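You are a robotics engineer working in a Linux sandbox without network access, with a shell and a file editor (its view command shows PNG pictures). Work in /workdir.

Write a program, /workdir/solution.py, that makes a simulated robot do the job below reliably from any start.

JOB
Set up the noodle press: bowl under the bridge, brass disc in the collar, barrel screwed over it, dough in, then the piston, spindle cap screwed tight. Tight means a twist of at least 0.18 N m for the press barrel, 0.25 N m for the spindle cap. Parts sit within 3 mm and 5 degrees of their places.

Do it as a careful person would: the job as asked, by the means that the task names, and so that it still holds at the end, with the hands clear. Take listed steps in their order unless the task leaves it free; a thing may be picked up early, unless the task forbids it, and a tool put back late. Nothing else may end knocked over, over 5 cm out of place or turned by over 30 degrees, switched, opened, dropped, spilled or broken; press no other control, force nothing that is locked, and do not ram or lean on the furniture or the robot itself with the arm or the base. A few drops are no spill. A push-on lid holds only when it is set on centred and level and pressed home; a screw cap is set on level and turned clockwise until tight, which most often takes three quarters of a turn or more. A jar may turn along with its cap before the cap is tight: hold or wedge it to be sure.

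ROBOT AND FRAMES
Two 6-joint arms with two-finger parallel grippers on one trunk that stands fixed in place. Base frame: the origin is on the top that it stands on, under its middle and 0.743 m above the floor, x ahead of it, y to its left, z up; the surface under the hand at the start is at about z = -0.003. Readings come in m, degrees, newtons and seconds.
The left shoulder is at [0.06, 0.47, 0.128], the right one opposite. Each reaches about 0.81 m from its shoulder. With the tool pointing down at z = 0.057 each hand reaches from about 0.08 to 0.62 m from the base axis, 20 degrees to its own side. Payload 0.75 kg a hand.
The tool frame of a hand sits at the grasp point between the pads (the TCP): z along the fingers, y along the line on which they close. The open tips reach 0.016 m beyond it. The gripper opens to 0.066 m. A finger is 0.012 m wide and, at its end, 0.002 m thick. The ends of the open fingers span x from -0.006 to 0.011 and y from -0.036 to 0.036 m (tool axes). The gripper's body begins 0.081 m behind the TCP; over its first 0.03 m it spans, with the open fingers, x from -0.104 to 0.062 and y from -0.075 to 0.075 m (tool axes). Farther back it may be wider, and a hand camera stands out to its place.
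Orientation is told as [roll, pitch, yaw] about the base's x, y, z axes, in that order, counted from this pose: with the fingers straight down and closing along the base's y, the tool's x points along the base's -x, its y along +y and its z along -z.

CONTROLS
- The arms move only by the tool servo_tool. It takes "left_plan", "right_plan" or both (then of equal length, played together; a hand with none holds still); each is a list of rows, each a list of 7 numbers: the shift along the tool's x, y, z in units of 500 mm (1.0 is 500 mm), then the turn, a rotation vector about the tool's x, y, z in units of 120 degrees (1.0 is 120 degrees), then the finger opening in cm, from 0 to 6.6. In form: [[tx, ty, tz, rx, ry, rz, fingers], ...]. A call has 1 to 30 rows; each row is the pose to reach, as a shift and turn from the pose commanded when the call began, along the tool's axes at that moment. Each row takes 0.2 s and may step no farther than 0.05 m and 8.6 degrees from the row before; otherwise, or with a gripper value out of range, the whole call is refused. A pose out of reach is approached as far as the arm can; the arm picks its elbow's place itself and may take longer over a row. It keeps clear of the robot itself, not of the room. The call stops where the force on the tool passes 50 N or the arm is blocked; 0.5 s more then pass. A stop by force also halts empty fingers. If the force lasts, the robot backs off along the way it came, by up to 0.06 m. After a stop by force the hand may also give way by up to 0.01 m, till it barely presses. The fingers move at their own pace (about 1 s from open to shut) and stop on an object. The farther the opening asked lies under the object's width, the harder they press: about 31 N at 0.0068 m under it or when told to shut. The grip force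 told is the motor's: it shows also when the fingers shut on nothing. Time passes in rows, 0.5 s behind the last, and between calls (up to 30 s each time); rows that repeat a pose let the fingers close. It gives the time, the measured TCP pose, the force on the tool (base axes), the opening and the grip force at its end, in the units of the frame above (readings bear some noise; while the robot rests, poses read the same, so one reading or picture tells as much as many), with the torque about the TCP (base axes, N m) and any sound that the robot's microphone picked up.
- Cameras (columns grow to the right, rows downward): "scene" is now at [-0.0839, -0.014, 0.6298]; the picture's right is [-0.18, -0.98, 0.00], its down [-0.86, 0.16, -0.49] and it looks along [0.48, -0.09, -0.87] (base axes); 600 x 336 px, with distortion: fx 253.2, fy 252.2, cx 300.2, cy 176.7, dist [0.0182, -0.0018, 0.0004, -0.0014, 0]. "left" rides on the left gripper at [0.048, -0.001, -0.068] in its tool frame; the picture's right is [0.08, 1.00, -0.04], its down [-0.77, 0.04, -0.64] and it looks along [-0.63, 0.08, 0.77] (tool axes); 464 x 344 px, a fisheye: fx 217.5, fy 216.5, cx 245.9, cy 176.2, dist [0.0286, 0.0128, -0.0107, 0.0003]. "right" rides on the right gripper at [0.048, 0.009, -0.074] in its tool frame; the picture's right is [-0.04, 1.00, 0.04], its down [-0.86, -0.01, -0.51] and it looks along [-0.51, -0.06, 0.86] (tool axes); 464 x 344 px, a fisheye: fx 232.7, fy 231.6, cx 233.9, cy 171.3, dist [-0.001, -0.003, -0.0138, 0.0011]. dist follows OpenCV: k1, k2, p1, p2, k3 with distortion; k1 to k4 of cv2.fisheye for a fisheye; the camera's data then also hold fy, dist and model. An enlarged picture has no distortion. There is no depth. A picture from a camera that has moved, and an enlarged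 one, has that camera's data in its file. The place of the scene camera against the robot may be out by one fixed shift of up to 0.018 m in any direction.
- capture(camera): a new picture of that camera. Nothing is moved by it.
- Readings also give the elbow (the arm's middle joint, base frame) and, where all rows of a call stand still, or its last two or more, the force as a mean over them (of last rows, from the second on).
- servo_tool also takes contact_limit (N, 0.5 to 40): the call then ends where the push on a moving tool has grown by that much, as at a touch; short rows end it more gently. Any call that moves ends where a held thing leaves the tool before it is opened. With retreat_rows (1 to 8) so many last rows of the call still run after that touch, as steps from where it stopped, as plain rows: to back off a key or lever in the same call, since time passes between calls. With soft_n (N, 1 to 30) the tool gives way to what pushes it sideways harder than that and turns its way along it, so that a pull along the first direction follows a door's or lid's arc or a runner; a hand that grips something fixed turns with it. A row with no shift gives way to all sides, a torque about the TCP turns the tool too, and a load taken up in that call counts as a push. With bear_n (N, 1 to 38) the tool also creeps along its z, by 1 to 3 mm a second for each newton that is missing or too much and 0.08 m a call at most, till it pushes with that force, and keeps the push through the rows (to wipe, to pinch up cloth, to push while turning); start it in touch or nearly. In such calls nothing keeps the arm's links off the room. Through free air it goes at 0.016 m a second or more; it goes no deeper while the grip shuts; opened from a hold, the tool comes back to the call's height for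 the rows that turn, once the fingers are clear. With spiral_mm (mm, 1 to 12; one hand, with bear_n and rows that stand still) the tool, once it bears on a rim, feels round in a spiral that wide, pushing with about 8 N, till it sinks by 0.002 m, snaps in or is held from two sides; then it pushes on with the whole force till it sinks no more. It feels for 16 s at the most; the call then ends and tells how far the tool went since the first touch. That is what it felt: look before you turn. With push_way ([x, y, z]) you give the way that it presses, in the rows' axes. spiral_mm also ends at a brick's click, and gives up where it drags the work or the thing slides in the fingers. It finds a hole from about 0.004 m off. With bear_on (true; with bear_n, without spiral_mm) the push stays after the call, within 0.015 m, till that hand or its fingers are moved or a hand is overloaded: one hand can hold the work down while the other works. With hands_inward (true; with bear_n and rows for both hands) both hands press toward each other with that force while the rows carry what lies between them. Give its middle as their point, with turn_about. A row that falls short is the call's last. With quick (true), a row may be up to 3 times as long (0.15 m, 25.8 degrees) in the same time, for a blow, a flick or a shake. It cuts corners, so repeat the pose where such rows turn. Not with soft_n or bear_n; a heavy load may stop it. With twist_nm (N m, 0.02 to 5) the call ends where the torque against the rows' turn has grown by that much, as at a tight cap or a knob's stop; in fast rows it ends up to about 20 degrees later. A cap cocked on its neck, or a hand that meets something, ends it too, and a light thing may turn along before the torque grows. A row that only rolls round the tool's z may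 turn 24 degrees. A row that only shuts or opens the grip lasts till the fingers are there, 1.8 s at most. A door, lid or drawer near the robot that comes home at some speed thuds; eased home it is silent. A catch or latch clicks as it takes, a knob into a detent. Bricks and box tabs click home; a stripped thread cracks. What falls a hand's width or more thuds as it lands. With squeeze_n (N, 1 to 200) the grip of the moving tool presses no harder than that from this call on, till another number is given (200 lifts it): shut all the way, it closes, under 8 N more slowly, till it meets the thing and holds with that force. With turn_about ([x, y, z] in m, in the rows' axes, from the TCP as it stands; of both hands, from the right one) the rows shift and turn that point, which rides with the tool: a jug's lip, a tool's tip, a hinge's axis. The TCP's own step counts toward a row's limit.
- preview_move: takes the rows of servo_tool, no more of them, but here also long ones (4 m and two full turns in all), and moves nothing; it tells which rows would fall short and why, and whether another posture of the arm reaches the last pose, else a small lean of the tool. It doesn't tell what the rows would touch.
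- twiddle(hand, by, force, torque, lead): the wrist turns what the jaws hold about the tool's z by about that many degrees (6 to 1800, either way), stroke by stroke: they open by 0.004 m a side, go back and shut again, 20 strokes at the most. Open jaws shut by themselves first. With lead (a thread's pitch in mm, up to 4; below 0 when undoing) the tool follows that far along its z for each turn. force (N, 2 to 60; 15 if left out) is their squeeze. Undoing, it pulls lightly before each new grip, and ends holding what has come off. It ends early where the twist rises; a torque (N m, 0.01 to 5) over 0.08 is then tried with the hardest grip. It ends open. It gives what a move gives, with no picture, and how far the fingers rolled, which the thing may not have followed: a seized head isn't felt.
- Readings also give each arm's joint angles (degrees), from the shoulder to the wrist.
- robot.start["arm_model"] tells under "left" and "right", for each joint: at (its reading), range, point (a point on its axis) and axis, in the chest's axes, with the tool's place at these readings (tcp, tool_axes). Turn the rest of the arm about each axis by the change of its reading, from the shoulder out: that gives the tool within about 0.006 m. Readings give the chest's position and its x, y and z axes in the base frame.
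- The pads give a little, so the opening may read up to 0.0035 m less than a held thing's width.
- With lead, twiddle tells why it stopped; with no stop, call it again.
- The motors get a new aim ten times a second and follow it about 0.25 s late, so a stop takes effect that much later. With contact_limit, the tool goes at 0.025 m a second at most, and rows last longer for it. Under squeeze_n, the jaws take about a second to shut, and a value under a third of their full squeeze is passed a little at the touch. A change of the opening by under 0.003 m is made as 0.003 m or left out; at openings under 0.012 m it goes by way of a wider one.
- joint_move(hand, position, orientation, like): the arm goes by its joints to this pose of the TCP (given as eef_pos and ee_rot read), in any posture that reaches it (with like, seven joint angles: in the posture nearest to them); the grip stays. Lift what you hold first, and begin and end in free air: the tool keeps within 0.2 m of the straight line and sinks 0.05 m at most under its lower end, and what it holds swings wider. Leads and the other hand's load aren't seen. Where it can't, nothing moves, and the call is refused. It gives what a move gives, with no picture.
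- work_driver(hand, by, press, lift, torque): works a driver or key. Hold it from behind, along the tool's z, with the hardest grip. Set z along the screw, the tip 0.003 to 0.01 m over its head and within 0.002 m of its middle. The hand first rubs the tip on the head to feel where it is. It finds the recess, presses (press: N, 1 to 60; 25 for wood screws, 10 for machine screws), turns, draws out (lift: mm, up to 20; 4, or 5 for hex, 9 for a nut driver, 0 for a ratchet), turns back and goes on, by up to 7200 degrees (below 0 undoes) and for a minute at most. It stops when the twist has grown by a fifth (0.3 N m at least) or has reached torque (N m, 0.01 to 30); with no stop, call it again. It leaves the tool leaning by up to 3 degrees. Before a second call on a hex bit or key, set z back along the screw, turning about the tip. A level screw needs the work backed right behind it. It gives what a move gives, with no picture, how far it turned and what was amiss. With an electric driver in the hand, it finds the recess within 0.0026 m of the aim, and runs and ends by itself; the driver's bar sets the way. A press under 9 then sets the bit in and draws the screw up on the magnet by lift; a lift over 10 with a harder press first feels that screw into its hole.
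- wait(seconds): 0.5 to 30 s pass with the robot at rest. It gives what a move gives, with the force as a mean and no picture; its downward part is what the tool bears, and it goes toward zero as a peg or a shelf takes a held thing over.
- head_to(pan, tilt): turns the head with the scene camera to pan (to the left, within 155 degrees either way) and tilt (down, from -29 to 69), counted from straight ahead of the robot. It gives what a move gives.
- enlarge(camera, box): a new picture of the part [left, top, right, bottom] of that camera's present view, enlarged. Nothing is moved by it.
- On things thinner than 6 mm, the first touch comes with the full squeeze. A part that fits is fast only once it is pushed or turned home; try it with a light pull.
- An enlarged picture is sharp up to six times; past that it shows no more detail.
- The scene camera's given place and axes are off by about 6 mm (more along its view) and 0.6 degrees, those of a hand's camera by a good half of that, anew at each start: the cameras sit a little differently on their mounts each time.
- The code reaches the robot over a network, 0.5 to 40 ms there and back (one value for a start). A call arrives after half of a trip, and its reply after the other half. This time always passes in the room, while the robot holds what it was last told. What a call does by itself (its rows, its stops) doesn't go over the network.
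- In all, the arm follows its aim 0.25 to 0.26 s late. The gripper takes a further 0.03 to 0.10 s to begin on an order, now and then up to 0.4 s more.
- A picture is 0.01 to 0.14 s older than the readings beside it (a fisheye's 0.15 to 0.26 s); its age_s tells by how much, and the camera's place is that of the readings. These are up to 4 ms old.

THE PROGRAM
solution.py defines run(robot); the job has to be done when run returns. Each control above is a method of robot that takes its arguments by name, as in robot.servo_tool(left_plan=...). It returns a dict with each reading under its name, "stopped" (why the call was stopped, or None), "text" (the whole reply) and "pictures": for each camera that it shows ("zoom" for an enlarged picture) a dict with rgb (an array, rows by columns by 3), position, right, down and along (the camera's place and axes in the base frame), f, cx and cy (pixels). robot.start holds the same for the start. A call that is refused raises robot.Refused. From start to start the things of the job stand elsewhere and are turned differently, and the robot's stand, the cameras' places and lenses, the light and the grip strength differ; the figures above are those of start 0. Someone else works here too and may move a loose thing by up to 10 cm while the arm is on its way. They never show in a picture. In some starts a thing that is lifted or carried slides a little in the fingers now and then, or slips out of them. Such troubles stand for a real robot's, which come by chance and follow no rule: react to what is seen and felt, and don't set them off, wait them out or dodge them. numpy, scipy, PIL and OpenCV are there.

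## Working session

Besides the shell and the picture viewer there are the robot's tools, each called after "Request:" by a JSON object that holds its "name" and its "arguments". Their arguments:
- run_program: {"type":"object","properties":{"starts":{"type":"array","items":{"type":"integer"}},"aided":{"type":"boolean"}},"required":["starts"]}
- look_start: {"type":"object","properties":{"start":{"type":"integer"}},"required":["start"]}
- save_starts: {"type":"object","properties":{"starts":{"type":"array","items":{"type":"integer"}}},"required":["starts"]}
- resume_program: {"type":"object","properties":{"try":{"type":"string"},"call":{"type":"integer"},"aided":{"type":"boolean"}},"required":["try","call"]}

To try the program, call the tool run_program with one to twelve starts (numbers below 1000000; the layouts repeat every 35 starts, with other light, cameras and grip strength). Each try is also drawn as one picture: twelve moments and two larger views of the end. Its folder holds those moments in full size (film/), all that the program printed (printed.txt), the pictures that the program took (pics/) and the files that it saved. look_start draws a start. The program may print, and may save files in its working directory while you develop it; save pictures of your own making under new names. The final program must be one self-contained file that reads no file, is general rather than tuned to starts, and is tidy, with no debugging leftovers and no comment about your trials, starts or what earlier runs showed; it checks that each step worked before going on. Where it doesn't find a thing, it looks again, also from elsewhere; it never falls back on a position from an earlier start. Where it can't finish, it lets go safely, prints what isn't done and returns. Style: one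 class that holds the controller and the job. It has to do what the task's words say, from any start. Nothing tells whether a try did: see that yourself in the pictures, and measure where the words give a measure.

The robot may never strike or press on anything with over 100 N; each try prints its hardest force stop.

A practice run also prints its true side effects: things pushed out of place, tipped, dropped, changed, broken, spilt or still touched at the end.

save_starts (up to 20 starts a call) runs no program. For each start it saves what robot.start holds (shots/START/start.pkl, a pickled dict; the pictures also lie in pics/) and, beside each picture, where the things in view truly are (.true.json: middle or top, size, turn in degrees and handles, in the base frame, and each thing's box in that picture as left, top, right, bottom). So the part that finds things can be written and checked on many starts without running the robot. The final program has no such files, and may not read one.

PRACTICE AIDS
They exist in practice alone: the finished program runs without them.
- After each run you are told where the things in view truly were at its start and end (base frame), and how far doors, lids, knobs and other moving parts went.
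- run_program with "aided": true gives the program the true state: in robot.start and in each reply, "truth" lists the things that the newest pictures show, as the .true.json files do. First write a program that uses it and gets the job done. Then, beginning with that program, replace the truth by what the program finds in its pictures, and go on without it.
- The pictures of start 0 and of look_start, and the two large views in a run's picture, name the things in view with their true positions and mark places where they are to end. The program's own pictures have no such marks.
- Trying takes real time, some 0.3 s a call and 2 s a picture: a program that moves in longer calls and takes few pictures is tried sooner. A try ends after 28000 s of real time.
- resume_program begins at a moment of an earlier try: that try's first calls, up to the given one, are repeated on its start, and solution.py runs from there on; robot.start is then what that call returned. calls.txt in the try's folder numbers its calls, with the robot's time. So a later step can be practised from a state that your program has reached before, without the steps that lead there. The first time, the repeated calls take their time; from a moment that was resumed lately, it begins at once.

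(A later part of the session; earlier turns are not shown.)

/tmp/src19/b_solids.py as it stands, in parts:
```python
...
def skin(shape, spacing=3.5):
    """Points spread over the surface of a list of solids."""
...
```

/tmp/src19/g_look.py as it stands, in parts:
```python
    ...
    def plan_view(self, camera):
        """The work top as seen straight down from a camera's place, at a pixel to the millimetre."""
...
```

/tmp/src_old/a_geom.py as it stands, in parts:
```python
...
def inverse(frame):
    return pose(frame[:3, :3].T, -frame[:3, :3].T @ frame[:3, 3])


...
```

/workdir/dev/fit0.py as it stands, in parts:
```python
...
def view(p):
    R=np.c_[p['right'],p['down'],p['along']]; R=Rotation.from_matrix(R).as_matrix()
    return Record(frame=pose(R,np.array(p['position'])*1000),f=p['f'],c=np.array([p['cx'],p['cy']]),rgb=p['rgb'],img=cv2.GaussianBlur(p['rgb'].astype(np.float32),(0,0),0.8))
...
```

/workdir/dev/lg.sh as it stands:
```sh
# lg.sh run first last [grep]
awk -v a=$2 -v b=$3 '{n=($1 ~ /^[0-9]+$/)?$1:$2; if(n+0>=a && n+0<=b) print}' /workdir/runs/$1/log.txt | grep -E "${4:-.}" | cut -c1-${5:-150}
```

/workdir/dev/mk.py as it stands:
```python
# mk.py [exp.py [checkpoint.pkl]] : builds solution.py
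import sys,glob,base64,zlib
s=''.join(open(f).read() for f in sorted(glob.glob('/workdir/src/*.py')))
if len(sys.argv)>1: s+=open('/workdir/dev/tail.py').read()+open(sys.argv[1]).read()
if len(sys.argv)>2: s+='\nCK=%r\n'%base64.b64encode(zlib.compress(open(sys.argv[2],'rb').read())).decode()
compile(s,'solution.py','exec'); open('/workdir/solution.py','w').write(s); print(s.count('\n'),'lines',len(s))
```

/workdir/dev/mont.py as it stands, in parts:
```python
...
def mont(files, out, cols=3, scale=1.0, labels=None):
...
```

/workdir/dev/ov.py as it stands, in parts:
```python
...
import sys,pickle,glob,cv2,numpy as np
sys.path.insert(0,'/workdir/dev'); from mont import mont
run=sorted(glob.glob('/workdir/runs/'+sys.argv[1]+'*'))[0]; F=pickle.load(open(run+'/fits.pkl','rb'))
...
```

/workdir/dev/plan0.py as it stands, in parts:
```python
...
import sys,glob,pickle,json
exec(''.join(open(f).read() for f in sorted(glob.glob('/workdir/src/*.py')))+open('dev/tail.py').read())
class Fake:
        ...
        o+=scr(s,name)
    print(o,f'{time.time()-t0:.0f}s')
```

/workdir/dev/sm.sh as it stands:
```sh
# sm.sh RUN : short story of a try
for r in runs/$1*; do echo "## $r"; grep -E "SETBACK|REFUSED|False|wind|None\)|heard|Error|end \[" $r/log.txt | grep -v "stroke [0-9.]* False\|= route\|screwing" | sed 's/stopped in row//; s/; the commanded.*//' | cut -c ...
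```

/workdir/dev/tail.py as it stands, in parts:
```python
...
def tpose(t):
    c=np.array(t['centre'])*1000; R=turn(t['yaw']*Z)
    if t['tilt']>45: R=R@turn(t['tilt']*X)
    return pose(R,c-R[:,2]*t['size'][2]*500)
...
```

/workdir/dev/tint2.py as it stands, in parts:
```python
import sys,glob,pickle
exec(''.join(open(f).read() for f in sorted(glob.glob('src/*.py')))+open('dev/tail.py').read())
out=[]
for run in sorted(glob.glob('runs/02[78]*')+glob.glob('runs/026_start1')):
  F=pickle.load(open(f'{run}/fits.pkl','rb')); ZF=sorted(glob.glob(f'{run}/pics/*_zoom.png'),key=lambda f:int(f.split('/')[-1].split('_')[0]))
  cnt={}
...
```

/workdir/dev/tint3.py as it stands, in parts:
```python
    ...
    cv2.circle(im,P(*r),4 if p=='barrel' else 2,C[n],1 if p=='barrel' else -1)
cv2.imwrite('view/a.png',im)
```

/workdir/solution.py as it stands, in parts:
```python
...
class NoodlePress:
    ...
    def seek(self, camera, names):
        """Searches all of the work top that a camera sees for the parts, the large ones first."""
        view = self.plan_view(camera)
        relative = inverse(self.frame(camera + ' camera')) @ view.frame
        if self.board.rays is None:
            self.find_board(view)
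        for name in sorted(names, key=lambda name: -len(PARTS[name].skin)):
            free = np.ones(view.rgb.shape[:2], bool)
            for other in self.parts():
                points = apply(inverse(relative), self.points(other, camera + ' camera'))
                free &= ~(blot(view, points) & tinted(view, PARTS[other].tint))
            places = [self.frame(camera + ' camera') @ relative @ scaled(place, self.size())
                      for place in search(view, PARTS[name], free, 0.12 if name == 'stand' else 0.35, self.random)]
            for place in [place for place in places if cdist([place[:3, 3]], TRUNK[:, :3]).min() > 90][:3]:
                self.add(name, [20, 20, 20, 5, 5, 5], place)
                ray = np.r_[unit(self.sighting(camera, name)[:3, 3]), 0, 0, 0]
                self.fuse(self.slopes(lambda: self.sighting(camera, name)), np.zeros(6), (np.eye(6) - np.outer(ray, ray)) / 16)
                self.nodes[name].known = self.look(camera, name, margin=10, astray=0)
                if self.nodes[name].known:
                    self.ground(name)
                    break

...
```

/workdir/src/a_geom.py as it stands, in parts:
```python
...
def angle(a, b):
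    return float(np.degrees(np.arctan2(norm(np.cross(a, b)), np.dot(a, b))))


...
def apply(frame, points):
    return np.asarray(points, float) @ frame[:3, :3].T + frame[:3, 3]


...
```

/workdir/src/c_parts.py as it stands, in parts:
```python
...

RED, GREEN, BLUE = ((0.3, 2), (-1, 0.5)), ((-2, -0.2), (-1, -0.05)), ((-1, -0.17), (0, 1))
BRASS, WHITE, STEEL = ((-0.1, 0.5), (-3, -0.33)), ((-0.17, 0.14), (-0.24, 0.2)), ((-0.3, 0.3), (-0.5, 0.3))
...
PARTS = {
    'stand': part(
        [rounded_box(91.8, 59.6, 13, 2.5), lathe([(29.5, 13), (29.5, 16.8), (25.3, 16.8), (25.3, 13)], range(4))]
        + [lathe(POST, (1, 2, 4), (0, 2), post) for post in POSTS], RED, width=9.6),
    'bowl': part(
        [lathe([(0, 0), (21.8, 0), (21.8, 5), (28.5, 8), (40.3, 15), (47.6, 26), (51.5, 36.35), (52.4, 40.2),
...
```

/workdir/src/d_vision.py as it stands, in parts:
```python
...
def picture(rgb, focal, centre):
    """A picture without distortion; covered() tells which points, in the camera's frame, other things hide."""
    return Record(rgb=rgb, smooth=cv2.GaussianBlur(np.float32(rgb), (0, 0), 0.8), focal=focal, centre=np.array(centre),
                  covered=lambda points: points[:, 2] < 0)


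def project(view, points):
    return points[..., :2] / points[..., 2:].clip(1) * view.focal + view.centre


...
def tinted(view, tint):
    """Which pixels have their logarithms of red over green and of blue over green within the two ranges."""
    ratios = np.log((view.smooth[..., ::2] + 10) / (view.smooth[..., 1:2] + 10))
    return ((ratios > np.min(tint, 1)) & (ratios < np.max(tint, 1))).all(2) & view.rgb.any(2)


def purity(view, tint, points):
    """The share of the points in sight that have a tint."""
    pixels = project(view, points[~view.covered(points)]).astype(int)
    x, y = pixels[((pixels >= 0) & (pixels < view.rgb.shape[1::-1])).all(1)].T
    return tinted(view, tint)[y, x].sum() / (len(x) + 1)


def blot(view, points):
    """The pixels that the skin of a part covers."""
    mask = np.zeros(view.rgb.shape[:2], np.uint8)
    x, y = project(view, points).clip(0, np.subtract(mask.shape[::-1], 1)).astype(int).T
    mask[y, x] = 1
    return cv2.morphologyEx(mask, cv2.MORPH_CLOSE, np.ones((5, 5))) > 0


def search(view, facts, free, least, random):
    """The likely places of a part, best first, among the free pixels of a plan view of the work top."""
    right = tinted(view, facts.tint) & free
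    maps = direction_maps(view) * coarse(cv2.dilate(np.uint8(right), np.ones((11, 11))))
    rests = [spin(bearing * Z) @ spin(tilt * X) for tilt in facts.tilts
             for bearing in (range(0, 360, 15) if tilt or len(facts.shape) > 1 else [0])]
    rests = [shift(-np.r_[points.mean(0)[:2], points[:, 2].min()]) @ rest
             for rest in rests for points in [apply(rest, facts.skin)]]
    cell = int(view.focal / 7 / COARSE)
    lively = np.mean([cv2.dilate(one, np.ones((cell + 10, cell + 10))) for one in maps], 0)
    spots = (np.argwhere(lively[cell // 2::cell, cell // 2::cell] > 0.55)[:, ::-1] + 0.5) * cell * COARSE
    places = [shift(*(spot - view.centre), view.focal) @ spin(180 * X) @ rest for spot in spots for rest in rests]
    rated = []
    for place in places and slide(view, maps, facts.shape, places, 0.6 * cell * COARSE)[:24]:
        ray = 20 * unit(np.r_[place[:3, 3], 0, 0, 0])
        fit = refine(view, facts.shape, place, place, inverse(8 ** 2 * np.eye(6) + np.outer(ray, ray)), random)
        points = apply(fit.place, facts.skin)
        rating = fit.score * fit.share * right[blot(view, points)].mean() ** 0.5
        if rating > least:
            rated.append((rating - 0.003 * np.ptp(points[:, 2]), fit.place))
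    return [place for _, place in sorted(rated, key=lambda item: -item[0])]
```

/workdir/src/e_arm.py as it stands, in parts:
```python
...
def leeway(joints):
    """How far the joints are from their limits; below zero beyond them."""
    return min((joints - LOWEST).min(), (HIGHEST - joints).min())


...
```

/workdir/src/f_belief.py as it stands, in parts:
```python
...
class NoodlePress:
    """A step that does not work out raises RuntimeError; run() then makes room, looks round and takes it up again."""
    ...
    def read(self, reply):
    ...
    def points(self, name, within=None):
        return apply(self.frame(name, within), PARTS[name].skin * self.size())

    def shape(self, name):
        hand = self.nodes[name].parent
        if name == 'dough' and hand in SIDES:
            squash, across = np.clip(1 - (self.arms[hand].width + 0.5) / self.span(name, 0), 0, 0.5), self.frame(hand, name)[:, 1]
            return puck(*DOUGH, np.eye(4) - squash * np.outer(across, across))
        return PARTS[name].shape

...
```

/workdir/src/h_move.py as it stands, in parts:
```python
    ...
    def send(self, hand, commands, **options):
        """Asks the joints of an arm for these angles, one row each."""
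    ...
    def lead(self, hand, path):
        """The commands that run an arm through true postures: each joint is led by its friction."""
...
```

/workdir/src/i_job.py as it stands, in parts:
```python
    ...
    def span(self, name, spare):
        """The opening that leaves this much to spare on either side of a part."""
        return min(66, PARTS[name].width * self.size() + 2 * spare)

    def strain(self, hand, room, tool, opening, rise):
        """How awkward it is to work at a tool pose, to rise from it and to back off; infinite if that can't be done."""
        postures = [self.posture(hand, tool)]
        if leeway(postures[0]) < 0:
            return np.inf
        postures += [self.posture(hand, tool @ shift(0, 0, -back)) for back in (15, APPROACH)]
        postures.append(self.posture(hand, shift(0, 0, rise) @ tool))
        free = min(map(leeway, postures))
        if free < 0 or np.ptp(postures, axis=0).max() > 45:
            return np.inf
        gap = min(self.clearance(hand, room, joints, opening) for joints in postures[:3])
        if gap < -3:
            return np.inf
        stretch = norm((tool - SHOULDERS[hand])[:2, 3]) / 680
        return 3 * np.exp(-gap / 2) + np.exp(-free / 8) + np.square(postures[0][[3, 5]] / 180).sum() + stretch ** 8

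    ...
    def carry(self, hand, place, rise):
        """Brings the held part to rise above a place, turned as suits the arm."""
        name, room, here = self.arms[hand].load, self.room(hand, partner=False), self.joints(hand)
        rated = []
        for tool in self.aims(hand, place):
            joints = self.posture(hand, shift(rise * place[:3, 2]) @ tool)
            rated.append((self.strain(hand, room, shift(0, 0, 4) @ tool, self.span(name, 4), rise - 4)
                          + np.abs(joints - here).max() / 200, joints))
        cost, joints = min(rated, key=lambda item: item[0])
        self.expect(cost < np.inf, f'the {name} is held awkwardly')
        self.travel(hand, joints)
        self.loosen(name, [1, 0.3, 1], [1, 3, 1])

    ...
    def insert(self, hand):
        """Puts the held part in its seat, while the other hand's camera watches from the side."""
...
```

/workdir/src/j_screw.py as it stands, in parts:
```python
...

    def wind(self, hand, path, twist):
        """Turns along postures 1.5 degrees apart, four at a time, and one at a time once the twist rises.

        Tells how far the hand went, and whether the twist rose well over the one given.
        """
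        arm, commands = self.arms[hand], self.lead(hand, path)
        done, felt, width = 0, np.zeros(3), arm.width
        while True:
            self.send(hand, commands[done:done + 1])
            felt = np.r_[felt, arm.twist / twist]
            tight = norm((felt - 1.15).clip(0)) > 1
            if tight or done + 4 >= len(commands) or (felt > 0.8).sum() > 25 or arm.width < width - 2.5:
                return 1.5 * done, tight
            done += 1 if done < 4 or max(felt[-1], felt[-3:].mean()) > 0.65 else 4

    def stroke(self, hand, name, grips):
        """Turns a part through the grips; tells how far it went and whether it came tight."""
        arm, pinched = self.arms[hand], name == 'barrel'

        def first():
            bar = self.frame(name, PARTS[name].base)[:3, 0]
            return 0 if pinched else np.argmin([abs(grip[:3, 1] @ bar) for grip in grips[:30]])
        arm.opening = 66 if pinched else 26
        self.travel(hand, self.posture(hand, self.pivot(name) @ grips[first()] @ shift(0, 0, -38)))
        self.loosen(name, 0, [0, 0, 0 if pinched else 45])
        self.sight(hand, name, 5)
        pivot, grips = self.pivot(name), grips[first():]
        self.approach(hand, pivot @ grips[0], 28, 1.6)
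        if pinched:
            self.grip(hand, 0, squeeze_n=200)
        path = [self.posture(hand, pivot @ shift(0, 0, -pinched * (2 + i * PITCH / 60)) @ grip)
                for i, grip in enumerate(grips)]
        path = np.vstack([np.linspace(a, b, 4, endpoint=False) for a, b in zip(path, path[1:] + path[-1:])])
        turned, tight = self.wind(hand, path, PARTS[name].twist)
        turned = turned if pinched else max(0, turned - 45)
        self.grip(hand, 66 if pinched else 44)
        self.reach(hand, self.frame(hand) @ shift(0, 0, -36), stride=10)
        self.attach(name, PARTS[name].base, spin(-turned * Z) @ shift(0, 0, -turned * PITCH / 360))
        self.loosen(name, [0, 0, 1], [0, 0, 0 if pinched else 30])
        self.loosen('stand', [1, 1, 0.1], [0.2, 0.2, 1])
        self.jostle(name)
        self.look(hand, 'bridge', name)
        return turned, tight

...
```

```bash
cd /workdir && head -c 600 runs/028_start7/pics/006_zoom.json; echo; head -c 600 runs/028_start7/pics/002_scene.json; echo; head -12 runs/028_start7/calls.txt | tr '\n' ';'; ls runs/028_start7/pics | grep png | head -22 | tr '\n' ' '
```

```text
{"position": [-0.0844, 0.0, 0.6282], "right": [0.0009, -1.0, 0.0], "down": [-0.8828, -0.0008, -0.4698], "along": [0.4698, 0.0004, -0.8828], "f": 669.4, "cx": -110.8, "cy": 78.3, "age_s": 0.03}
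{"position": [-0.0844, 0.0001, 0.6282], "right": [0.001, -1.0, 0.0], "down": [-0.8828, -0.0009, -0.4698], "along": [0.4698, 0.0005, -0.8828], "f": 246.4, "cx": 293.4, "cy": 171.5, "fy": 246.2, "dist": [0.002, 0.0014, 0.0019, 0.0001, 0], "model": "radial", "age_s": 0.033}
1 1.1 s head_to;2 1.1 s capture;3 3.8 s servo_tool;4 8.0 s servo_tool;5 8.0 s enlarge;6 8.1 s enlarge;7 8.1 s enlarge;8 8.1 s enlarge;9 8.2 s enlarge;10 8.2 s enlarge;11 10.7 s enlarge;12 17.7 s enlarge;000_left.png 000_right.png 000_scene.png 002_scene.png 006_zoom.png 007_zoom.png 008_zoom.png 009_zoom.png 010_zoom.png 011_zoom.png 012_zoom.png 013_zoom.png 015_zoom.png 016_zoom.png 018_zoom.png 020_zoom.png 021_zoom.png 022_zoom.png 023_zoom.png 024_zoom.png 027_zoom.png 028_zoom.png 
```

```bash
cd /workdir && cat > dev/sv3.py <<'E'
# offline first survey on recorded tiles: rank of the true candidate
import sys,glob,pickle,json
src=''.join(open(f).read() for f in sorted(glob.glob('/workdir/src/*.py'))).replace("return [place for _, place in sorted(rated, key=lambda item: -item[0])]","return sorted(rated, key=lambda item: -item[0])")
exec(src+open('dev/tail.py').read())
for run in sorted(glob.glob('runs/'+sys.argv[1]))[int(sys.argv[2])::2]:
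    F=pickle.load(open(run+'/fits.pkl','rb')); T={}
    for f in F:
        if f['truth']: T.setdefault(f['name'],f['truth'])
    ZF=sorted(glob.glob(f'{run}/pics/*_zoom.png'),key=lambda f:int(f.split('/')[-1].split('_')[0]))[:6]
    s=NoodlePress.__new__(NoodlePress); vars(s).update(pickle.loads(F[0]['snap'])); it=iter(ZF)
    def snap(c,p):
        z=next(it); j=json.load(open(z[:-3]+'json')); return picture(cv2.imread(z)[...,::-1].copy(),j['f'],(j['cx'],j['cy']))
    s.snap=snap; view=s.plan_view('scene'); free=np.ones(view.rgb.shape[:2],bool); rng=np.random.default_rng(0); o=run[5:].replace('start',''); t0=time.time(); E=view.frame
    for n in sorted(PARTS,key=lambda n:-len(PARTS[n].skin)):
        r=search(view,PARTS[n],free,0.12 if n=='stand' else .3,rng)
        if n not in T: continue
        mid=[0,0,PARTS[n].skin[:,2].max()/2]; b=np.array(T[n]['centre'])*1000-E[:3,3]
        def ok(p):
            W=E@p; an=angle(W[:3,2],tpose(T[n])[:3,2]); return np.radians(angle(apply(W,mid)-E[:3,3],b))*norm(b)<25 and (an<15 or an>165 and n in('dough','piston'))
        good=[x for x in r if ok(x[1])]; bad=max([x[0] for x in r if not ok(x[1])],default=0); g=good[0][0] if good else 0
        if good: free&=~(blot(view,apply(good[0][1],PARTS[n].skin))&tinted(view,PARTS[n].tint))
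        o+=f' {n[:3]} {100*g:.0f}/{100*bad:.0f}'+'!!'*(g<=bad)
    print(o,f'{time.time()-t0:.0f}s',flush=True)
E
python3 - <<'E'
import sys; sys.path.insert(0,'/workdir/dev'); from ed import *
cut('c',"RED, GREEN, BLUE =","POST = ","""RED, GREEN, BLUE = ((0.3, 2), (-1, 0.5)), ((-2, -0.17), (-1, -0.05)), ((-1, -0.17), (0, 1))
BRASS, PALE = ((-0.12, 0.6), (-3, -0.3)), ((-0.25, 0.33), (-0.35, 0.25))
STEEL = ((-0.35, 0.35), (-0.5, 0.35))
""")
sub('c',"WHITE","PALE",3)
E
export OMP_NUM_THREADS=1; (python3 dev/sv3.py '028*' 0 > /tmp/o0 &  python3 dev/sv3.py '028*' 1 > /tmp/o1; wait); cat /tmp/o0 /tmp/o1
```

```text
Traceback (most recent call last):
  File "/workdir/dev/sv3.py", line 22, in <module>
    o+=f' {n[:3]} {100*g:.0f}/{100*bad:.0f}'+'!!'*(g<=bad)
                                             ~~~~^^~~~~~~~
TypeError: can't multiply sequence by non-int of type 'numpy.bool'
Traceback (most recent call last):
  File "/workdir/dev/sv3.py", line 22, in <module>
    o+=f' {n[:3]} {100*g:.0f}/{100*bad:.0f}'+'!!'*(g<=bad)
                                             ~~~~^^~~~~~~~
TypeError: can't multiply sequence by non-int of type 'numpy.bool'
```

```bash
cd /workdir && sed -i "s/'!!'\*(g<=bad)/'!!'*bool(g<=bad)/" dev/sv3.py; export OMP_NUM_THREADS=1; (python3 dev/sv3.py '028*' 0 > /tmp/o0 &  python3 dev/sv3.py '028*' 1 > /tmp/o1; wait); cat /tmp/o0 /tmp/o1
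```

```text
028_12 sta 41/0 bri 57/0 bow 44/0 bar 44/33 cap 44/20 dou 73/49 pis 65/46 dis 66/48 ste 55/27 29s
028_18 sta 46/0 bri 64/31 bow 42/0 bar 18/44!! cap 39/1 dou 67/50 pis 64/35 dis 69/54 ste 39/30 27s
028_23 sta 46/0 bri 56/0 bow 47/0 bar 61/26 cap 43/34 dou 75/50 pis 65/44 dis 63/50 ste 55/28 24s
028_3 sta 36/0 bri 56/0 bow 46/0 bar 50/34 cap 41/10 dou 73/52 pis 64/0 dis 61/44 ste 53/26 34s
028_6 sta 46/0 bri 60/0 bow 46/0 bar 32/64!! cap 41/16 dou 76/53 pis 75/0 dis 71/59 27s
028_8 sta 39/0 bri 66/0 bow 47/0 bar 57/40 cap 41/0 dou 70/50 pis 53/50 dis 69/52 ste 55/27 27s
028_14 sta 36/0 bri 60/0 bow 39/0 bar 57/37 cap 53/18 dou 73/50 pis 62/44 dis 69/53 ste 53/28 29s
028_20 sta 38/0 bri 60/0 bow 45/0 bar 50/38 cap 48/13 dou 66/45 pis 61/44 dis 66/52 ste 57/26 28s
028_29 sta 41/0 bri 57/0 bow 46/0 bar 63/33 cap 55/21 dou 60/46 pis 59/47 dis 68/49 37s
028_5 sta 40/0 bri 63/0 bow 47/0 bar 53/40 cap 54/14 dou 70/47 pis 67/0 dis 47/0 ste 54/39 26s
028_7 sta 42/0 bri 63/0 bow 47/0 bar 54/39 cap 49/15 dou 47/44 pis 64/45 dis 0/0!! ste 57/69!! 39s
028_9 sta 41/0 bri 67/0 bow 49/16 bar 58/31 cap 50/19 dou 73/51 pis 72/0 dis 62/35 ste 56/28 24s
```

```bash
cd /workdir && sh dev/sm.sh 028 130 40 | grep -v "dough\|steel disc" | sed 's/| F.*//' ; grep -B14 "does not sit right" runs/028_start18/log.txt | cut -c1-140; grep -B6 "awkwardly" runs/028_start23/log.txt | cut -c1-140; grep "route" runs/028_start23/log.txt
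```

```text
## runs/028_start12
= 385 wind n28 med8 max45 10 15 13 19 19 20 20 24 24 22 25 24 29 45 
## runs/028_start14
= 77 seated bowl False [-2.9 -0. 0.9] 0.6
= 79 seated bowl False [-3.1 0.5 1.] 0.7
= 81 seated bowl False [-3.4 1.1 7.7] 0.9
= 83 seated bowl False [-2.8 0.3 15.] 0.5
= 408 wind n42 med5 max48 10 16 17 17 16 22 22 24 23 26 26 26 25 48 
= 769 wind n28 med6 max57 7 14 20 23 22 23 26 29 28 29 25 28 35 57 
== 778 t1096.4 real2227 cpu154 top3.3 size1.017 end []
## runs/028_start18
= 18 seek scene [('stand', [319.0, -18.0, 5.0], 0), ('bowl', [266.0, -391.0, 6.0], 0), ('bridge', [473.0, -300.0, 6.0], 0), ('disc
= 81 seated bowl False [-0.5 3.9 0.7] 1.3
= 83 seated bowl False [-1. 4.6 0.9] 1.2
= 85 seated bowl False [1. 3.8 3.5] 1.1
= 87 seated bowl False [0.4 3.5 14.] 0.8
= 101 seated bowl False [1. 2.5 -0.2] 0.9
== 101 t147.8 SETBACK the bowl does not sit right insert expect
= 210 seated disc False [-0.2 -3. 2.] 0.5
= 212 seated disc False [-0.3 -3.2 1.9] 0.6
= 214 seated disc False [-0.8 -0.9 5.6] 0.3
= 216 seated disc False [-0.8 -0.1 13.9] 0.4
= 415 wind n58 med5 max45 5 11 14 16 19 20 20 21 23 21 25 24 23 45 
== 502 t728.7 SETBACK  6 (left hand): the held thing left the tool pick reach move send expect
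= 717 wind n41 med3 max15 6 1 0 3 7 1 4 4 4 4 7 8 8 15 
= 741 wind n16 med2 max84 0 0 1 2 1 4 4 3 0 12 25 19 22 84 
== 751 t1069.3 real2052 cpu176 top2.8 size0.982 end []
## runs/028_start20
= 372 wind n19 med18 max32 14 17 16 18 16 19 21 26 25 28 27 27 32 29 
= 703 wind n37 med20 max52 26 27 25 29 32 34 31 33 32 34 36 29 40 52 
== 713 t1025.5 real2018 cpu153 top9.9 size1.008 end []
## runs/028_start23
== 102 t156.5 SETBACK the bridge is held awkwardly insert carry expect
= 103 seated bridge False [-125.3 217.7 -35.3] 1.5
= 405 wind n27 med7 max42 6 7 11 14 12 8 17 17 19 19 18 15 29 42 
= 731 wind n44 med7 max46 4 9 7 8 16 24 22 33 35 39 38 41 41 46 
== 741 t1028.4 real2076 cpu149 top2.7 size1.020 end []
## runs/028_start29
= 374 wind n23 med11 max58 2 11 11 19 19 20 25 25 26 21 20 23 36 58 
= 693 wind n36 med4 max58 5 6 8 4 14 8 18 20 19 24 24 26 34 58 
== 704 t987.2 real1953 cpu146 top8.2 size1.019 end []
## runs/028_start3
== 95 t161.1 SETBACK the bridge is not where it was pick grasp sight
= 394 wind n29 med6 max41 15 12 17 17 20 20 23 23 25 25 24 23 21 41 
= 738 wind n35 med5 max57 7 4 0 3 31 31 27 35 34 37 36 36 34 57 
== 747 t1060.3 real2147 cpu170 top8.7 size1.005 end []
## runs/028_start5
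= 21 seek scene [('stand', [182.0, -27.0, 13.0], 1), ('bowl', [166.0, -314.0, 13.0], 1), ('bridge', [433.0, -249.0, 13.0], 1), ('d
= 48 seek scene [('disc', None)]
= 75 seek scene [('disc', None)]
= 122 seek scene [('disc', None)]
== 132 t187.3 SETBACK  9 (right hand): the held thing left the tool insert carry travel move send expect
= 152 seek scene [('bridge', [384.0, -97.0, 12.0], 1), ('disc', None)]
= 199 seek scene [('disc', None)]
= 474 wind n40 med7 max51 8 14 13 15 16 16 21 21 19 21 20 18 35 51 
= 834 wind n32 med4 max54 0 0 24 30 21 30 33 37 33 36 1 9 47 54 
== 843 t1150.7 real2297 cpu180 top11.1 size1.017 end []
## runs/028_start6
= 75 seated bowl False [1.8 -1.6 0.5] 0.3
= 77 seated bowl False [2.1 -2.1 0.9] 0.8
= 79 seated bowl False [3.4 -2.1 9.1] 0.5
= 81 seated bowl False [1.9 -1.5 13.5] 0.1
== 108 t153.9 SETBACK the bridge is not where it was pick grasp sight
= 390 wind n53 med5 max46 2 6 2 5 5 10 5 8 13 8 13 9 34 46 
= 699 wind n29 med6 max57 2 18 21 20 21 25 31 26 29 28 30 29 39 57 
== 708 t994.8 real1939 cpu168 top3.8 size1.020 end []
## runs/028_start7
= 20 seek scene [('stand', [214.0, -116.0, 3.0], 0), ('bowl', [242.0, -314.0, 4.0], 1), ('bridge', [422.0, -118.0, 4.0], 0), ('dis
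= 110 seek scene [('disc', None)]
= 151 seek scene [('disc', None)]
= 417 wind n31 med9 max54 10 13 17 14 20 21 17 20 20 24 19 22 27 54 
= 875 wind n46 med6 max53 20 23 19 24 23 23 22 28 30 24 29 27 41 53 
== 884 t1192.1 real2299 cpu209 top7.6 size0.970 end []
## runs/028_start8
= 387 wind n34 med4 max43 -1 3 2 4 5 4 9 10 11 14 13 14 21 43 
= 745 wind n33 med5 max53 5 9 16 22 27 25 31 26 33 30 27 28 37 53 
== 754 t1060.9 real2126 cpu151 top6.4 size0.974 end []
## runs/028_start9
= 276 wind n61 med3 max20 4 6 8 10 -2 4 8 -4 5 0 -1 6 2 4 
= 346 wind n60 med3 max17 5 12 11 0 1 3 0 4 1 3 -2 1 4 2 
= 408 wind n53 med2 max49 19 16 22 21 15 19 19 16 23 17 24 22 32 49 
= 769 wind n45 med6 max60 7 15 23 24 27 28 27 31 29 29 29 30 38 60 
== 779 t1093.4 real2255 cpu147 top3.6 size1.007 end []
 92 move right n7 t140.1 [1. -1. -2.] miss [-0.5 0.5 0.4 0.1 -0. 0.1] F [1. 1. 3.] w 1.9
 93 move right n7 t142.2 [0. -0. -0.] miss [-0.1 -0.5 -2.3 -0.3 -0. -0.] F [-1. -1. 1.] w 1.9
 93 settled in 3 [-0.2 -0.4 -2.2 -0.3 -0. 0.]
 94 move right n4 t143.8 [0. 0. -9.] miss [0.3 0.4 1.9 0.2 -0.2 0.1] F [1. 2. 2.] w 1.9
 95 look left stand sc 0.61 sh 0.45 odd 7 [-0.6 -0.9 2.4 -0.2 0.4 0.3] err [6. -7.9 0.9] tilt 0.8/0
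 95 look left bowl sc 0.68 sh 0.82 odd 2 [0.7 0.9 -2. -0.7 0.2 -0.8] err [5.8 -7.1 0.4] tilt 0.6/1
= 95 seated bowl True [-0.6 1.7 -0.] 0.2
 96 grip right 10.9 -> 11.0 0.1
 97 move right n5 t147.8 [-12. -4. 43.] miss [-0. -1.8 -0.1 -0.3 -0.2 -0.2] F [0. -0. -3.] w 11.0
 98 look left stand sc 0.61 sh 0.45 odd 3 [-0.2 -1. 2.3 -0.1 0.2 0.2] err [5.9 -8.2 1.] tilt 0.8/0
 99 look left bowl sc 0.65 sh 0.83 odd 1 [0.7 1.6 -1.4 -0.2 -0.6 -0.4] err [6. -4.9 0.5] tilt 0.3/0
 100 look right stand sc 0.74 sh 0.36 odd 15 [1.6 1.3 -1.2 0.8 1.1 0.1] err [5.9 -7.9 1.4] tilt 0.6/0
 101 look right bowl sc 0.64 sh 0.79 odd 20 [-0.4 -2.1 -1.4 0.1 0.2 0.5] err [6.3 -6. 0.6] tilt 0.4/0
= 101 seated bowl False [1. 2.5 -0.2] 0.9
== 101 t147.8 SETBACK the bowl does not sit right insert expect
 98 move right n7 t151.5 [-1. 1. -1.] miss [-0.4 1. 0.1 0. -0.1 -0.2] F [1. 1. 3.] w 65.5
 98 settled in 3 [-0. 0.2 0.4 -0. -0.2 -0.2]
 99 move right n6 t153.5 [-1. 5. -22.] miss [-1.6 0.1 -1.7 -0.4 0.2 0.2] F [-2. -3. 3.] w 65.5
 100 grip right 0.0 -> 57.1 33.1
 101 move right n5 t156.5 [1. -0. 40.] miss [-1.8 -1.3 -6.2 -0.6 0.7 0.4] F [2. 2. -9.] w 57.1
 102 look right bridge sc 0.69 sh 0.97 odd 0 [0.9 -0.3 0.3 0. 0.4 0.3] err [-4.8 7.7 0.6] tilt 1.5/1
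== 102 t156.5 SETBACK the bridge is held awkwardly insert carry expect
= route bowl cost 0.4 ('right', 18) None
= route bridge cost 3.2 ('right', 15) None
= route bridge cost 3.4 ('right', 15) None
= route disc cost 0.7 ('left', 0) None
= route barrel cost 2.4 ('left', 45) None
= route dough cost 0.3 ('left', 0) None
= route piston cost 0.4 ('left', 0) None
= route cap cost 2.9 ('left', 60) None
```

```bash
cd /workdir && sh dev/lg.sh 028_start14 68 77 . 135; echo; sh dev/lg.sh 028_start6 69 75 . 135; echo;  sh dev/lg.sh 028_start18 68 81 . 135; grep -h "calibrated" runs/028_start18/log.txt
```

```text
 68 look right bowl sc 0.54 sh 0.68 odd 0 [-0.5 0.4 0.5 -0.7 -0.4 -0.3] err [0.2 -1.4 3.] tilt 1.1/2
 69 move left n29 t126.5 [-38. -380. -136.] miss [1.1 1.2 -6.9 1.1 0.4 0.3] F [-6. 5. 1.] w 66.0
 70 look left stand sc 0.65 sh 0.96 odd 1 [0.4 -0.1 1.7 -0.1 -0.1 0.1] err [-0.6 -3. 3.6] tilt 1.4/2
 70 look left bowl sc 0.83 sh 0.96 odd 6 [1. 0.9 -1.4 -1.1 -0.4 0.4] err [0.8 -2.3 2.4] tilt 1.4/2
 71 move right n3 t128.7 [3. 3. -16.] miss [0.9 -0.9 -0.1 0.3 -0.3 0.2] F [-0. 1. 2.] w 3.6
 72 look right stand sc 0.82 sh 0.39 odd 5 [-1.2 -1.2 0.4 0. 0.2 0.3] err [-0.4 -2.8 2.8] tilt 1.4/2
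 72 look right bowl sc 0.56 sh 0.68 odd 1 [-0.2 -0.5 0.2 0.4 -0.3 -0.3] err [-1. -2.1 2.2] tilt 2.1/3
 73 look left stand sc 0.65 sh 0.85 odd 7 [-0.5 -0.9 0.4 0.1 0.3 -0.3] err [-0.5 -2.9 2.9] tilt 1.4/2
 73 look left bowl sc 0.83 sh 0.96 odd 4 [0. 0.8 -2.3 -0.4 0. 0.1] err [-0.9 -2.1 2.4] tilt 1.9/3
 74 move right n7 t132.6 [0. 2. -5.] miss [1.6 1.3 -0.5 -0. 0. -0.4] F [0. 0. 1.] w 3.6
 75 move right n7 t134.8 [-2. -1. 1.] miss [0.2 -0.5 0.8 -0.1 -0.1 0.] F [1. 1. 2.] w 3.6
 75 settled in 2 [0.4 -0.5 0.8 -0.1 -0.1 -0.]
 76 move right n5 t136.5 [0. 0. -12.] miss [-0.7 2.3 1.9 0.4 -0.3 0.2] F [0. -0. 5.] w 3.6
 77 look left stand sc 0.60 sh 0.74 odd 4 [-0.6 -0.1 -0.8 -0.2 -0.5 -0.3] err [-0.3 -2.6 2.8] tilt 1.4/2
 77 look left bowl sc 0.80 sh 0.90 odd 3 [-0.2 1.5 -2.2 0. -0.1 -0.1] err [-0.4 -1.8 2.8] tilt 1.8/3
= 77 seated bowl False [-2.9 -0. 0.9] 0.6

 69 look left stand sc 0.81 sh 0.31 odd 2 [0.3 -1. 0.4 0.3 0.5 -0.1] err [-2.9 3.4 -1.4] tilt 0.8/1
 69 look left bowl sc 0.55 sh 0.68 odd 1 [-0.4 0.2 0.1 -0.6 -0.3 -0.1] err [-2.4 3.4 -1.] tilt 1.1/1
 70 look right stand sc 0.61 sh 0.74 odd 7 [-0.9 -0.2 -0.2 -0.2 -0.2 -0.2] err [-2.9 3.3 -1.6] tilt 0.8/1
 70 look right bowl sc 0.66 sh 0.95 odd 4 [-0.7 -0.1 -0.9 0.1 0.2 0.3] err [-2.6 3. -1.3] tilt 0.8/1
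 71 move left n7 t110.8 [-2. 0. -4.] miss [-0.8 -0.6 -0.6 -0.1 -0.2 0.4] F [0. 0. 2.] w 3.1
 72 move left n7 t112.9 [1. 1. 1.] miss [0.1 0.9 -0.7 -0.1 0.1 -0.1] F [-2. 0. 1.] w 3.1
 73 move left n7 t115.0 [-0. -1. 0.] miss [-0.3 -0.1 -0.3 0. 0.2 0.2] F [1. 0. 2.] w 3.1
 73 settled in 3 [-0.4 0.2 -0.5 -0. 0.3 0.2]
 74 move left n5 t116.7 [1. -0. -10.] miss [1.3 -1.4 2.1 -0.1 -0.3 -0.1] F [2. 1. 7.] w 3.0
 75 look right stand sc 0.58 sh 0.62 odd 1 [-0.3 -0.3 0.1 -0.1 -0.1 -0.1] err [-3.1 3.3 -1.5] tilt 0.8/1
 75 look right bowl sc 0.66 sh 0.90 odd 1 [0.3 0.5 -0.8 0.3 -0.1 0.1] err [-3.2 2.7 -2.] tilt 0.9/1
= 75 seated bowl False [1.8 -1.6 0.5] 0.3

 68 move right n6 t106.9 [4. -4. -20.] miss [0.1 -1.2 1. 0. 0.1 -0.1] F [-0. 1. 3.] w 16.6
 69 grip right 0.0 -> 1.9 31.7
 70 move right n5 t110.0 [0. 0. 40.] miss [-1.4 -1.3 0.3 0.1 -0.5 -0.4] F [0. 0. -6.] w 1.9
 71 look right bowl sc 0.65 sh 0.61 odd 0 [-2.1 0.1 -1.2 0.3 -2. -1.] err [-0.2 -5.4 2.2] tilt 2.6/3
 72 move right n16 t114.7 [37. 324. 6.] miss [-2.1 2.4 -3.9 -0.6 0.1 0.6] F [0. 2. 2.] w 1.9
 73 look right bowl sc 0.64 sh 0.60 odd 0 [-0.1 0.5 0. -0.5 -0.2 -0.1] err [5.6 -7.1 2.3] tilt 0.0/0
 74 move left n15 t119.2 [87. -329. -161.] miss [0.2 1.2 -6.5 0.8 0.7 0.1] F [-6. 2. 2.] w 65.9
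 75 look left stand sc 0.63 sh 0.74 odd 1 [0.5 0.6 0.2 0.4 -0. -0.] err [5.7 -7. 1.7] tilt 0.1/0
 75 look left bowl sc 0.74 sh 0.78 odd 2 [0.5 0.7 -0. -0.2 -0.7 -0.] err [6.3 -7.3 1.3] tilt 0.6/0
 76 move right n3 t121.4 [2. -3. -16.] miss [1.1 -0.8 -1.1 -0.4 0.1 -0.2] F [0. 2. 2.] w 1.9
 77 look right stand sc 0.81 sh 0.33 odd 4 [-2. -1. 0.9 0.1 -0.2 -0.1] err [5.9 -7. 1.2] tilt 0.2/0
 77 look right bowl sc 0.60 sh 0.60 odd 1 [0.3 0.7 -0.9 0.1 -0.2 -0.3] err [4.9 -7.1 1.1] tilt 0.4/0
 78 look left stand sc 0.58 sh 0.56 odd 4 [0.5 -0.6 -0.3 0.3 0.2 0.1] err [6.1 -7. 1.2] tilt 0.2/0
 78 look left bowl sc 0.68 sh 0.85 odd 2 [0.6 0.7 -0.8 0. -0.1 -0.3] err [5.2 -7.1 0.9] tilt 0.3/0
 79 move right n7 t125.0 [-0. 1. -3.] miss [-0.3 -0.2 -1.5 -0.1 0.1 0.2] F [2. 2. 2.] w 1.9
 79 settled in 1 [-0.4 -0. -1.6 -0.1 0. 0.2]
 80 move right n4 t126.6 [0. 0. -9.] miss [-0.4 1.5 5.8 0.3 -0.4 -0.2] F [-1. -1. 8.] w 1.9
 81 look left stand sc 0.59 sh 0.49 odd 13 [-0.7 -1.4 3.5 0.1 0.4 0.3] err [6.1 -7.6 1.3] tilt 0.4/0
 81 look left bowl sc 0.67 sh 0.81 odd 55 [4.1 1.7 0.8 -0.7 -0.4 0.6] err [6. -5.2 0.4] tilt 1.5/1
= 81 seated bowl False [-0.5 3.9 0.7] 1.3
= 26 calibrated left [-0. 0.1 -0.3 2.1 -3.2 -1.2] [-1.6 -3.4 -0. 0. -0.2 0.] [1.9 2. -2.7 -0.1 -0. -0.2]
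= 50 calibrated right [-0.9 -0.2 -0.2 -0.4 0.3 0.8] [-1.1 -2.3 0.1 -0. 0.1 -0.] [-1.5 3. 4.2 0.1 0.1 -0.]
```

```bash
cd /workdir && grep " disc \|'disc'" runs/028_start5/log.txt | grep -v "steel disc [sB]" | cut -c1-130 | head -12; grep " disc \|'disc'" runs/028_start7/log.txt | grep -v "steel disc [sB]" | cut -c1-130 | head -12; cat > dev/crop.py <<'E'
# crop.py run:name ... : plan-view crops round the true place
import sys,glob,pickle,json
exec(''.join(open(f).read() for f in sorted(glob.glob('/workdir/src/*.py')))+open('dev/tail.py').read())
sys.path.insert(0,'dev'); from mont import mont
ims=[];lab=[]
for a in sys.argv[1:]:
    run,n=a.split(':'); run='runs/'+run.replace('_','_start'); F=pickle.load(open(run+'/fits.pkl','rb')); T={}
    for f in F:
        if f['truth']: T.setdefault(f['name'],f['truth'])
    ZF=sorted(glob.glob(f'{run}/pics/*_zoom.png'),key=lambda f:int(f.split('/')[-1].split('_')[0]))[:6]
    s=NoodlePress.__new__(NoodlePress); vars(s).update(pickle.loads(F[0]['snap'])); it=iter(ZF)
    def snap(c,p):
        z=next(it); j=json.load(open(z[:-3]+'json')); return picture(cv2.imread(z)[...,::-1].copy(),j['f'],(j['cx'],j['cy']))
    s.snap=snap; view=s.plan_view('scene'); c=project(view,apply(inverse(view.frame),np.array(T[n]['centre'])*1000))
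    cr=lambda im:cv2.resize(cv2.getRectSubPix(im,(140,140),tuple(map(float,c))),None,fx=1.6,fy=1.6,interpolation=cv2.INTER_CUBIC)
    ims+=[np.vstack([cr(view.rgb[...,::-1].copy()),cr(np.uint8(tinted(view,PARTS[n].tint))[...,None].repeat(3,2)*255)])]; lab+=[a]
mont(ims,'view/a.png',4,1,lab)
E
python3 dev/crop.py 028_5:disc 028_7:disc 028_18:barrel 028_6:barrel
```

```text
 18 look scene disc BAD 0.63 sh 1.00 odd 0 [1.9 1.9 -10.3 -0.3 -0.7 0.3] err [15.5 10.5 -6.] tilt 1.4/0
 19 look scene disc BAD 0.63 sh 1.00 odd 0 [1.9 1.9 -10.3 -0.3 -0.7 0.3] err [15.4 10.5 -5.9] tilt 1.4/0
 20 look scene disc BAD 0.63 sh 1.00 odd 0 [2.2 1.9 -10.9 -0.1 0.2 -0.1] err [15.7 10.7 -6.3] tilt 1.3/0
= 21 seek scene [('stand', [182.0, -27.0, 13.0], 1), ('bowl', [166.0, -314.0, 13.0], 1), ('bridge', [433.0, -249.0, 13.0], 1), ('d
 46 look scene disc BAD 0.63 sh 1.00 odd 0 [1.4 1.4 -7.3 0.1 -0.2 0.1] err [11.7 7.3 -5.7] tilt 0.9/0
 47 look scene disc BAD 0.63 sh 1.00 odd 0 [1.6 1.5 -7.7 0.1 -0. 0.] err [11.8 7.4 -5.9] tilt 0.9/0
 48 look scene disc BAD 0.63 sh 1.00 odd 0 [1.2 1.1 -5.8 0.9 -0.2 0.1] err [10.6 7. -4.3] tilt 0.1/0
= 48 seek scene [('disc', None)]
 73 look scene disc BAD 0.63 sh 1.00 odd 0 [1.4 1.3 -6.8 0.2 -0.3 0.1] err [6.1 4.4 -3.3] tilt 0.8/0
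 74 look scene disc BAD 0.63 sh 1.00 odd 0 [1.5 1.1 -6.3 0.6 0.6 -0.3] err [6. 4.4 -3.3] tilt 1.1/0
 75 look scene disc BAD 0.63 sh 1.00 odd 0 [0.5 0.7 -3.6 0.8 -1.4 0.7] err [3.9 3.7 -0.4] tilt 1.4/0
= 75 seek scene [('disc', None)]
= 20 seek scene [('stand', [214.0, -116.0, 3.0], 0), ('bowl', [242.0, -314.0, 4.0], 1), ('bridge', [422.0, -118.0, 4.0], 0), ('dis
= 44 seek scene [('disc', None), ('dough', None)]
= 68 seek scene [('disc', None), ('dough', [227.0, 360.0, -3.0], 0)]
= 110 seek scene [('disc', None)]
= 151 seek scene [('disc', None)]
 158 look left disc sc 0.83 sh 0.45 odd 2 [-0.7 4.2 -9.6 11.3 0.2 -1.2] err [6.3 -0.6 0.5] tilt 14.8/0
= 158 seek left [('disc', [295.0, 179.0, 10.0], 14)]
= route disc cost 3.0 ('left', 30) None
 161 look left disc sc 0.73 sh 0.65 odd 2 [0.8 -1.6 2.5 2.3 1.8 0.2] err [5.9 -0.1 0.4] tilt 13.5/0
 165 look left disc sc 0.71 sh 0.85 odd 2 [0.7 -1.8 1.1 2.7 1.8 0.4] err [4.9 1.1 -0.7] tilt 12.5/0
 171 look left disc sc 0.69 sh 0.81 odd 7 [0.8 -1.3 -1.4 11.8 3.1 0.7] err [4.9 1.6 0.4] tilt 0.8/0
 173 look left disc sc 0.70 sh 0.80 odd 0 [0.2 -0.1 -0.5 1.1 1. 0.] err [0.1 1.7 -0.6] tilt 0.3/1
```

View /workdir/view/a.png

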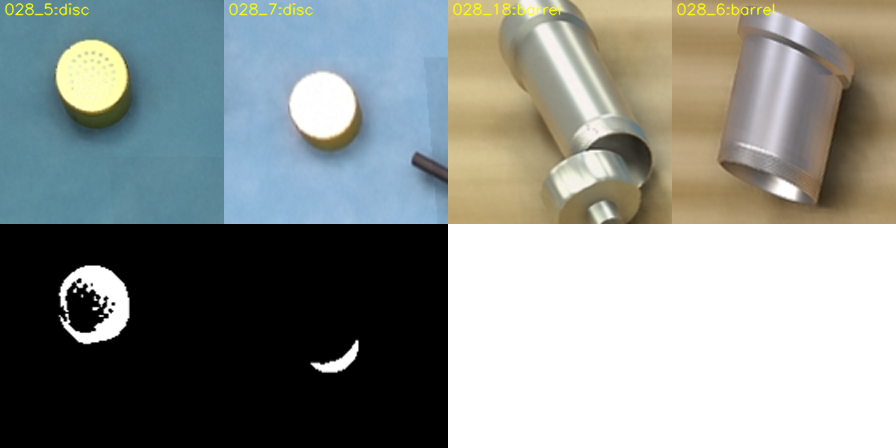

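```bash
cd /workdir && cat > /tmp/e4.py <<'E'
import sys; sys.path.insert(0,'/workdir/dev'); from ed import *
sub('d',"                  covered=lambda points: points[:, 2] < 0)","                  glare=rgb.max(2) > 245, covered=lambda points: points[:, 2] < 0)")
sub('d','''"""The share of the points in sight that have a tint."""''','''"""The share of the points in sight that have a tint; those that lose it to glare don't count."""''')
sub('d',"    return tinted(view, tint)[y, x].sum() / (len(x) + 1)","    right = tinted(view, tint)[y, x]\n    return right.sum() / ((right | ~view.glare[y, x]).sum() + 10)")
sub('d',"right = tinted(view, facts.tint) & free","right = (tinted(view, facts.tint) | view.glare) & free")
sub('g',"& tinted(view, PARTS[other].tint))","& (tinted(view, PARTS[other].tint) | view.glare))")
E
python3 /tmp/e4.py; cat > dev/turns.py <<'E'
import sys,glob,pickle,re,numpy as np
for run in sorted(glob.glob('runs/'+sys.argv[1])):
    F=pickle.load(open(run+'/fits.pkl','rb')); o=run[5:]
    L=open(run+'/log.txt').read()
    for n,b in (('barrel','bridge'),('cap','barrel')):
        y=[(f['n'],f['truth']['yaw'],f['truth']['centre'][2]) for f in F if f['name']==n and f['parent']==b and f['truth']]
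        if y:
            ys=[a[1] for a in y]; d=[round((p-q+20)%360-20) for p,q in zip(ys,ys[1:]) if abs((p-q+20)%360-20)>1]
            o+=f' | {n} {sum(d)} {d}'
    print(o)
E
python3 dev/turns.py '028*'
```

```text
028_start12 | barrel 742 [323, 331, 88]
028_start14 | barrel 826 [331, 330, 165] | cap 826 [241, 177, 186, 174, 48]
028_start18 | barrel 605 [332, 273] | cap 605 [232, 180, 179, 14]
028_start20 | barrel 689 [330, 330, 24, 5] | cap 692 [268, 180, 181, 63]
028_start23 | barrel 754 [329, 330, 95] | cap 747 [226, 180, 181, 160]
028_start29 | barrel 724 [330, 329, 65] | cap 724 [253, 180, 180, 111]
028_start3 | barrel 749 [330, 330, 89] | cap 749 [112, 179, 176, 184, 98]
028_start5 | barrel 817 [330, 329, 158] | cap 799 [188, 187, 173, 180, 71]
028_start6 | barrel 609 [331, 278] | cap 608 [199, 182, 178, 49]
028_start7 | barrel 763 [329, 329, 105] | cap 763 [256, 179, 181, 147]
028_start8 | barrel 822 [332, 330, 160] | cap 821 [200, 179, 181, 183, 78]
028_start9 | barrel 868 [325, 325, 218] | cap 868 [182, 179, 185, 178, 144]
```

```bash
cd /workdir && python3 - <<'E'
import pickle
F=pickle.load(open('runs/028_start5/fits.pkl','rb'))
for n in ('barrel','cap'):
    print(n,[(f['n'],f['truth']['yaw'],round(f['truth']['centre'][2]*1000)) for f in F if f['name']==n and f['truth'] and f['camera']!='scene' and (n=='cap' or f['n']<490 or f['n']>800)])
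E
sh dev/lg.sh 028_start5 585 843 "wind|stroke|seated|grip|screwing" 150
```

```text
barrel [(249, 179.0, 36), (251, 179.0, 36), (256, 179.0, 76), (259, 22.0, 168), (261, 22.0, 168), (263, 21.0, 162), (264, 21.0, 162), (270, 22.0, 139), (274, 22.0, 139), (276, 22.0, 139), (295, 22.0, 139), (360, 52.0, 137), (363, 52.0, 137), (428, 83.0, 135), (431, 82.0, 135), (477, -76.0, 134), (481, -76.0, 134), (841, -77.0, 134)]
cap [(563, -28.0, 24), (565, -28.0, 24), (571, -27.0, 55), (573, -35.0, 265), (575, -35.0, 265), (577, -34.0, 232), (578, -34.0, 232), (583, -35.0, 226), (587, -35.0, 226), (589, -35.0, 226), (603, -35.0, 226), (651, 137.0, 225), (654, 137.0, 225), (700, -50.0, 224), (703, -50.0, 224), (748, 137.0, 223), (751, 137.0, 223), (797, -43.0, 222), (800, -43.0, 222), (837, -114.0, 221), (841, -114.0, 221)]
= 589 seated cap True [1.4 0.1 4.8] 0.6
= 593 screwing cap right 56 0 (30, np.True_)
 601 grip left 0.0 -> 9.6 33.5
= 648 wind n43 med4 max9 2 | F [1. 6. 0.] brace [-0. 0. -0.]
 649 grip right 44.0 -> 44.0 0.0
= 651 stroke 189.0 False [1.3 0.2 3.7]
= 697 wind n41 med3 max10 1 | F [-0. -1. 0.] brace [-1. 0. -1.]
 698 grip right 44.0 -> 44.0 0.0
= 700 stroke 177.0 False [1.3 0.1 2.8]
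= 745 wind n40 med4 max10 6 | F [1. 5. 0.] brace [0. -0. 0.]
 746 grip right 44.0 -> 44.0 0.1
= 748 stroke 171.0 False [1.1 0.1 1.8]
= 794 wind n41 med6 max12 9 | F [-1. -1. -1.] brace [0. -0. 0.]
 795 grip right 44.0 -> 44.3 0.2
= 797 stroke 177.0 False [1.1 0. 0.8]
= 834 wind n32 med4 max54 0 0 24 30 21 30 33 37 33 36 1 9 47 54 | F [0. 4. 3.] brace [-0. 0. -0.]
 835 grip right 44.0 -> 44.3 0.1
= 837 stroke 78.0 True [1.6 0.7 0.4]
 838 grip left 23.8 -> 23.6 0.0
= 841 seated cap True [0. 0.6 -1.2] 0.8
```

```bash
cd /workdir && cat > /tmp/e5.py <<'E'
import sys; sys.path.insert(0,'/workdir/dev'); from ed import *
cut('j',"    def wind(","    def stroke(",'''    def wind(self, hand, path, twist):
        """Turns along postures 1.5 degrees apart, four at a time, and one at a time once the twist rises.

        Tells how far the hand went and whether the part is tight: either it came to a hard stop,
        or the pads slide on it with more than the twist given.
        """
        arm, commands = self.arms[hand], self.lead(hand, path)
        done, felt, width = 0, np.zeros(9), arm.width
        while done < len(commands):
            self.send(hand, commands[done:done + 1])
            if arm.twist > twist + 0.32:
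                return 1.5 * done, True
            felt = np.r_[felt, arm.twist / twist]
            if (felt > 0.9).sum() > 24 or arm.width < width - 2.5:
                return 1.5 * done, (felt > 1.4).sum() > 4
            done += 1 if done < 4 or max(felt[-count:].mean() for count in (1, 3, 9)) > 0.65 else 4
        return 1.5 * (done - 4), False

''')
sub('i',"def strain(self, hand, room, tool, opening, rise):","def strain(self, hand, room, tool, opening, rise, grace=0):")
sub('i',"if leeway(postures[0]) < 0:","if leeway(postures[0]) < -2 * grace:")
sub('i',"if free < 0 or np.ptp(postures, axis=0).max() > 45:","if free < -2 * grace or np.ptp(postures, axis=0).max() > 45 + 3 * grace:")
sub('i',"if gap < -3:","if gap < -3 - grace:")
sub('i',"self.span(name, 4), rise - 4)","self.span(name, 4), rise - 4, grace=2)")
E
python3 /tmp/e5.py && python3 dev/mk.py dev/full.py && export OMP_NUM_THREADS=1 && (python3 dev/sv3.py '028_start[57]' 0 > /tmp/o0 &  python3 dev/sv3.py '028_start[57]' 1 > /tmp/o1; wait); cat /tmp/o0 /tmp/o1
```

```text
1533 lines 83460
028_5 sta 40/0 bri 63/0 bow 47/0 bar 53/40 cap 54/14 dou 70/47 pis 0/40!! dis 60/0 ste 54/39 32s
028_7 sta 42/0 bri 63/0 bow 47/0 bar 54/39 cap 49/15 dou 47/44 pis 64/45 dis 66/55 ste 57/68!! 32s
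```

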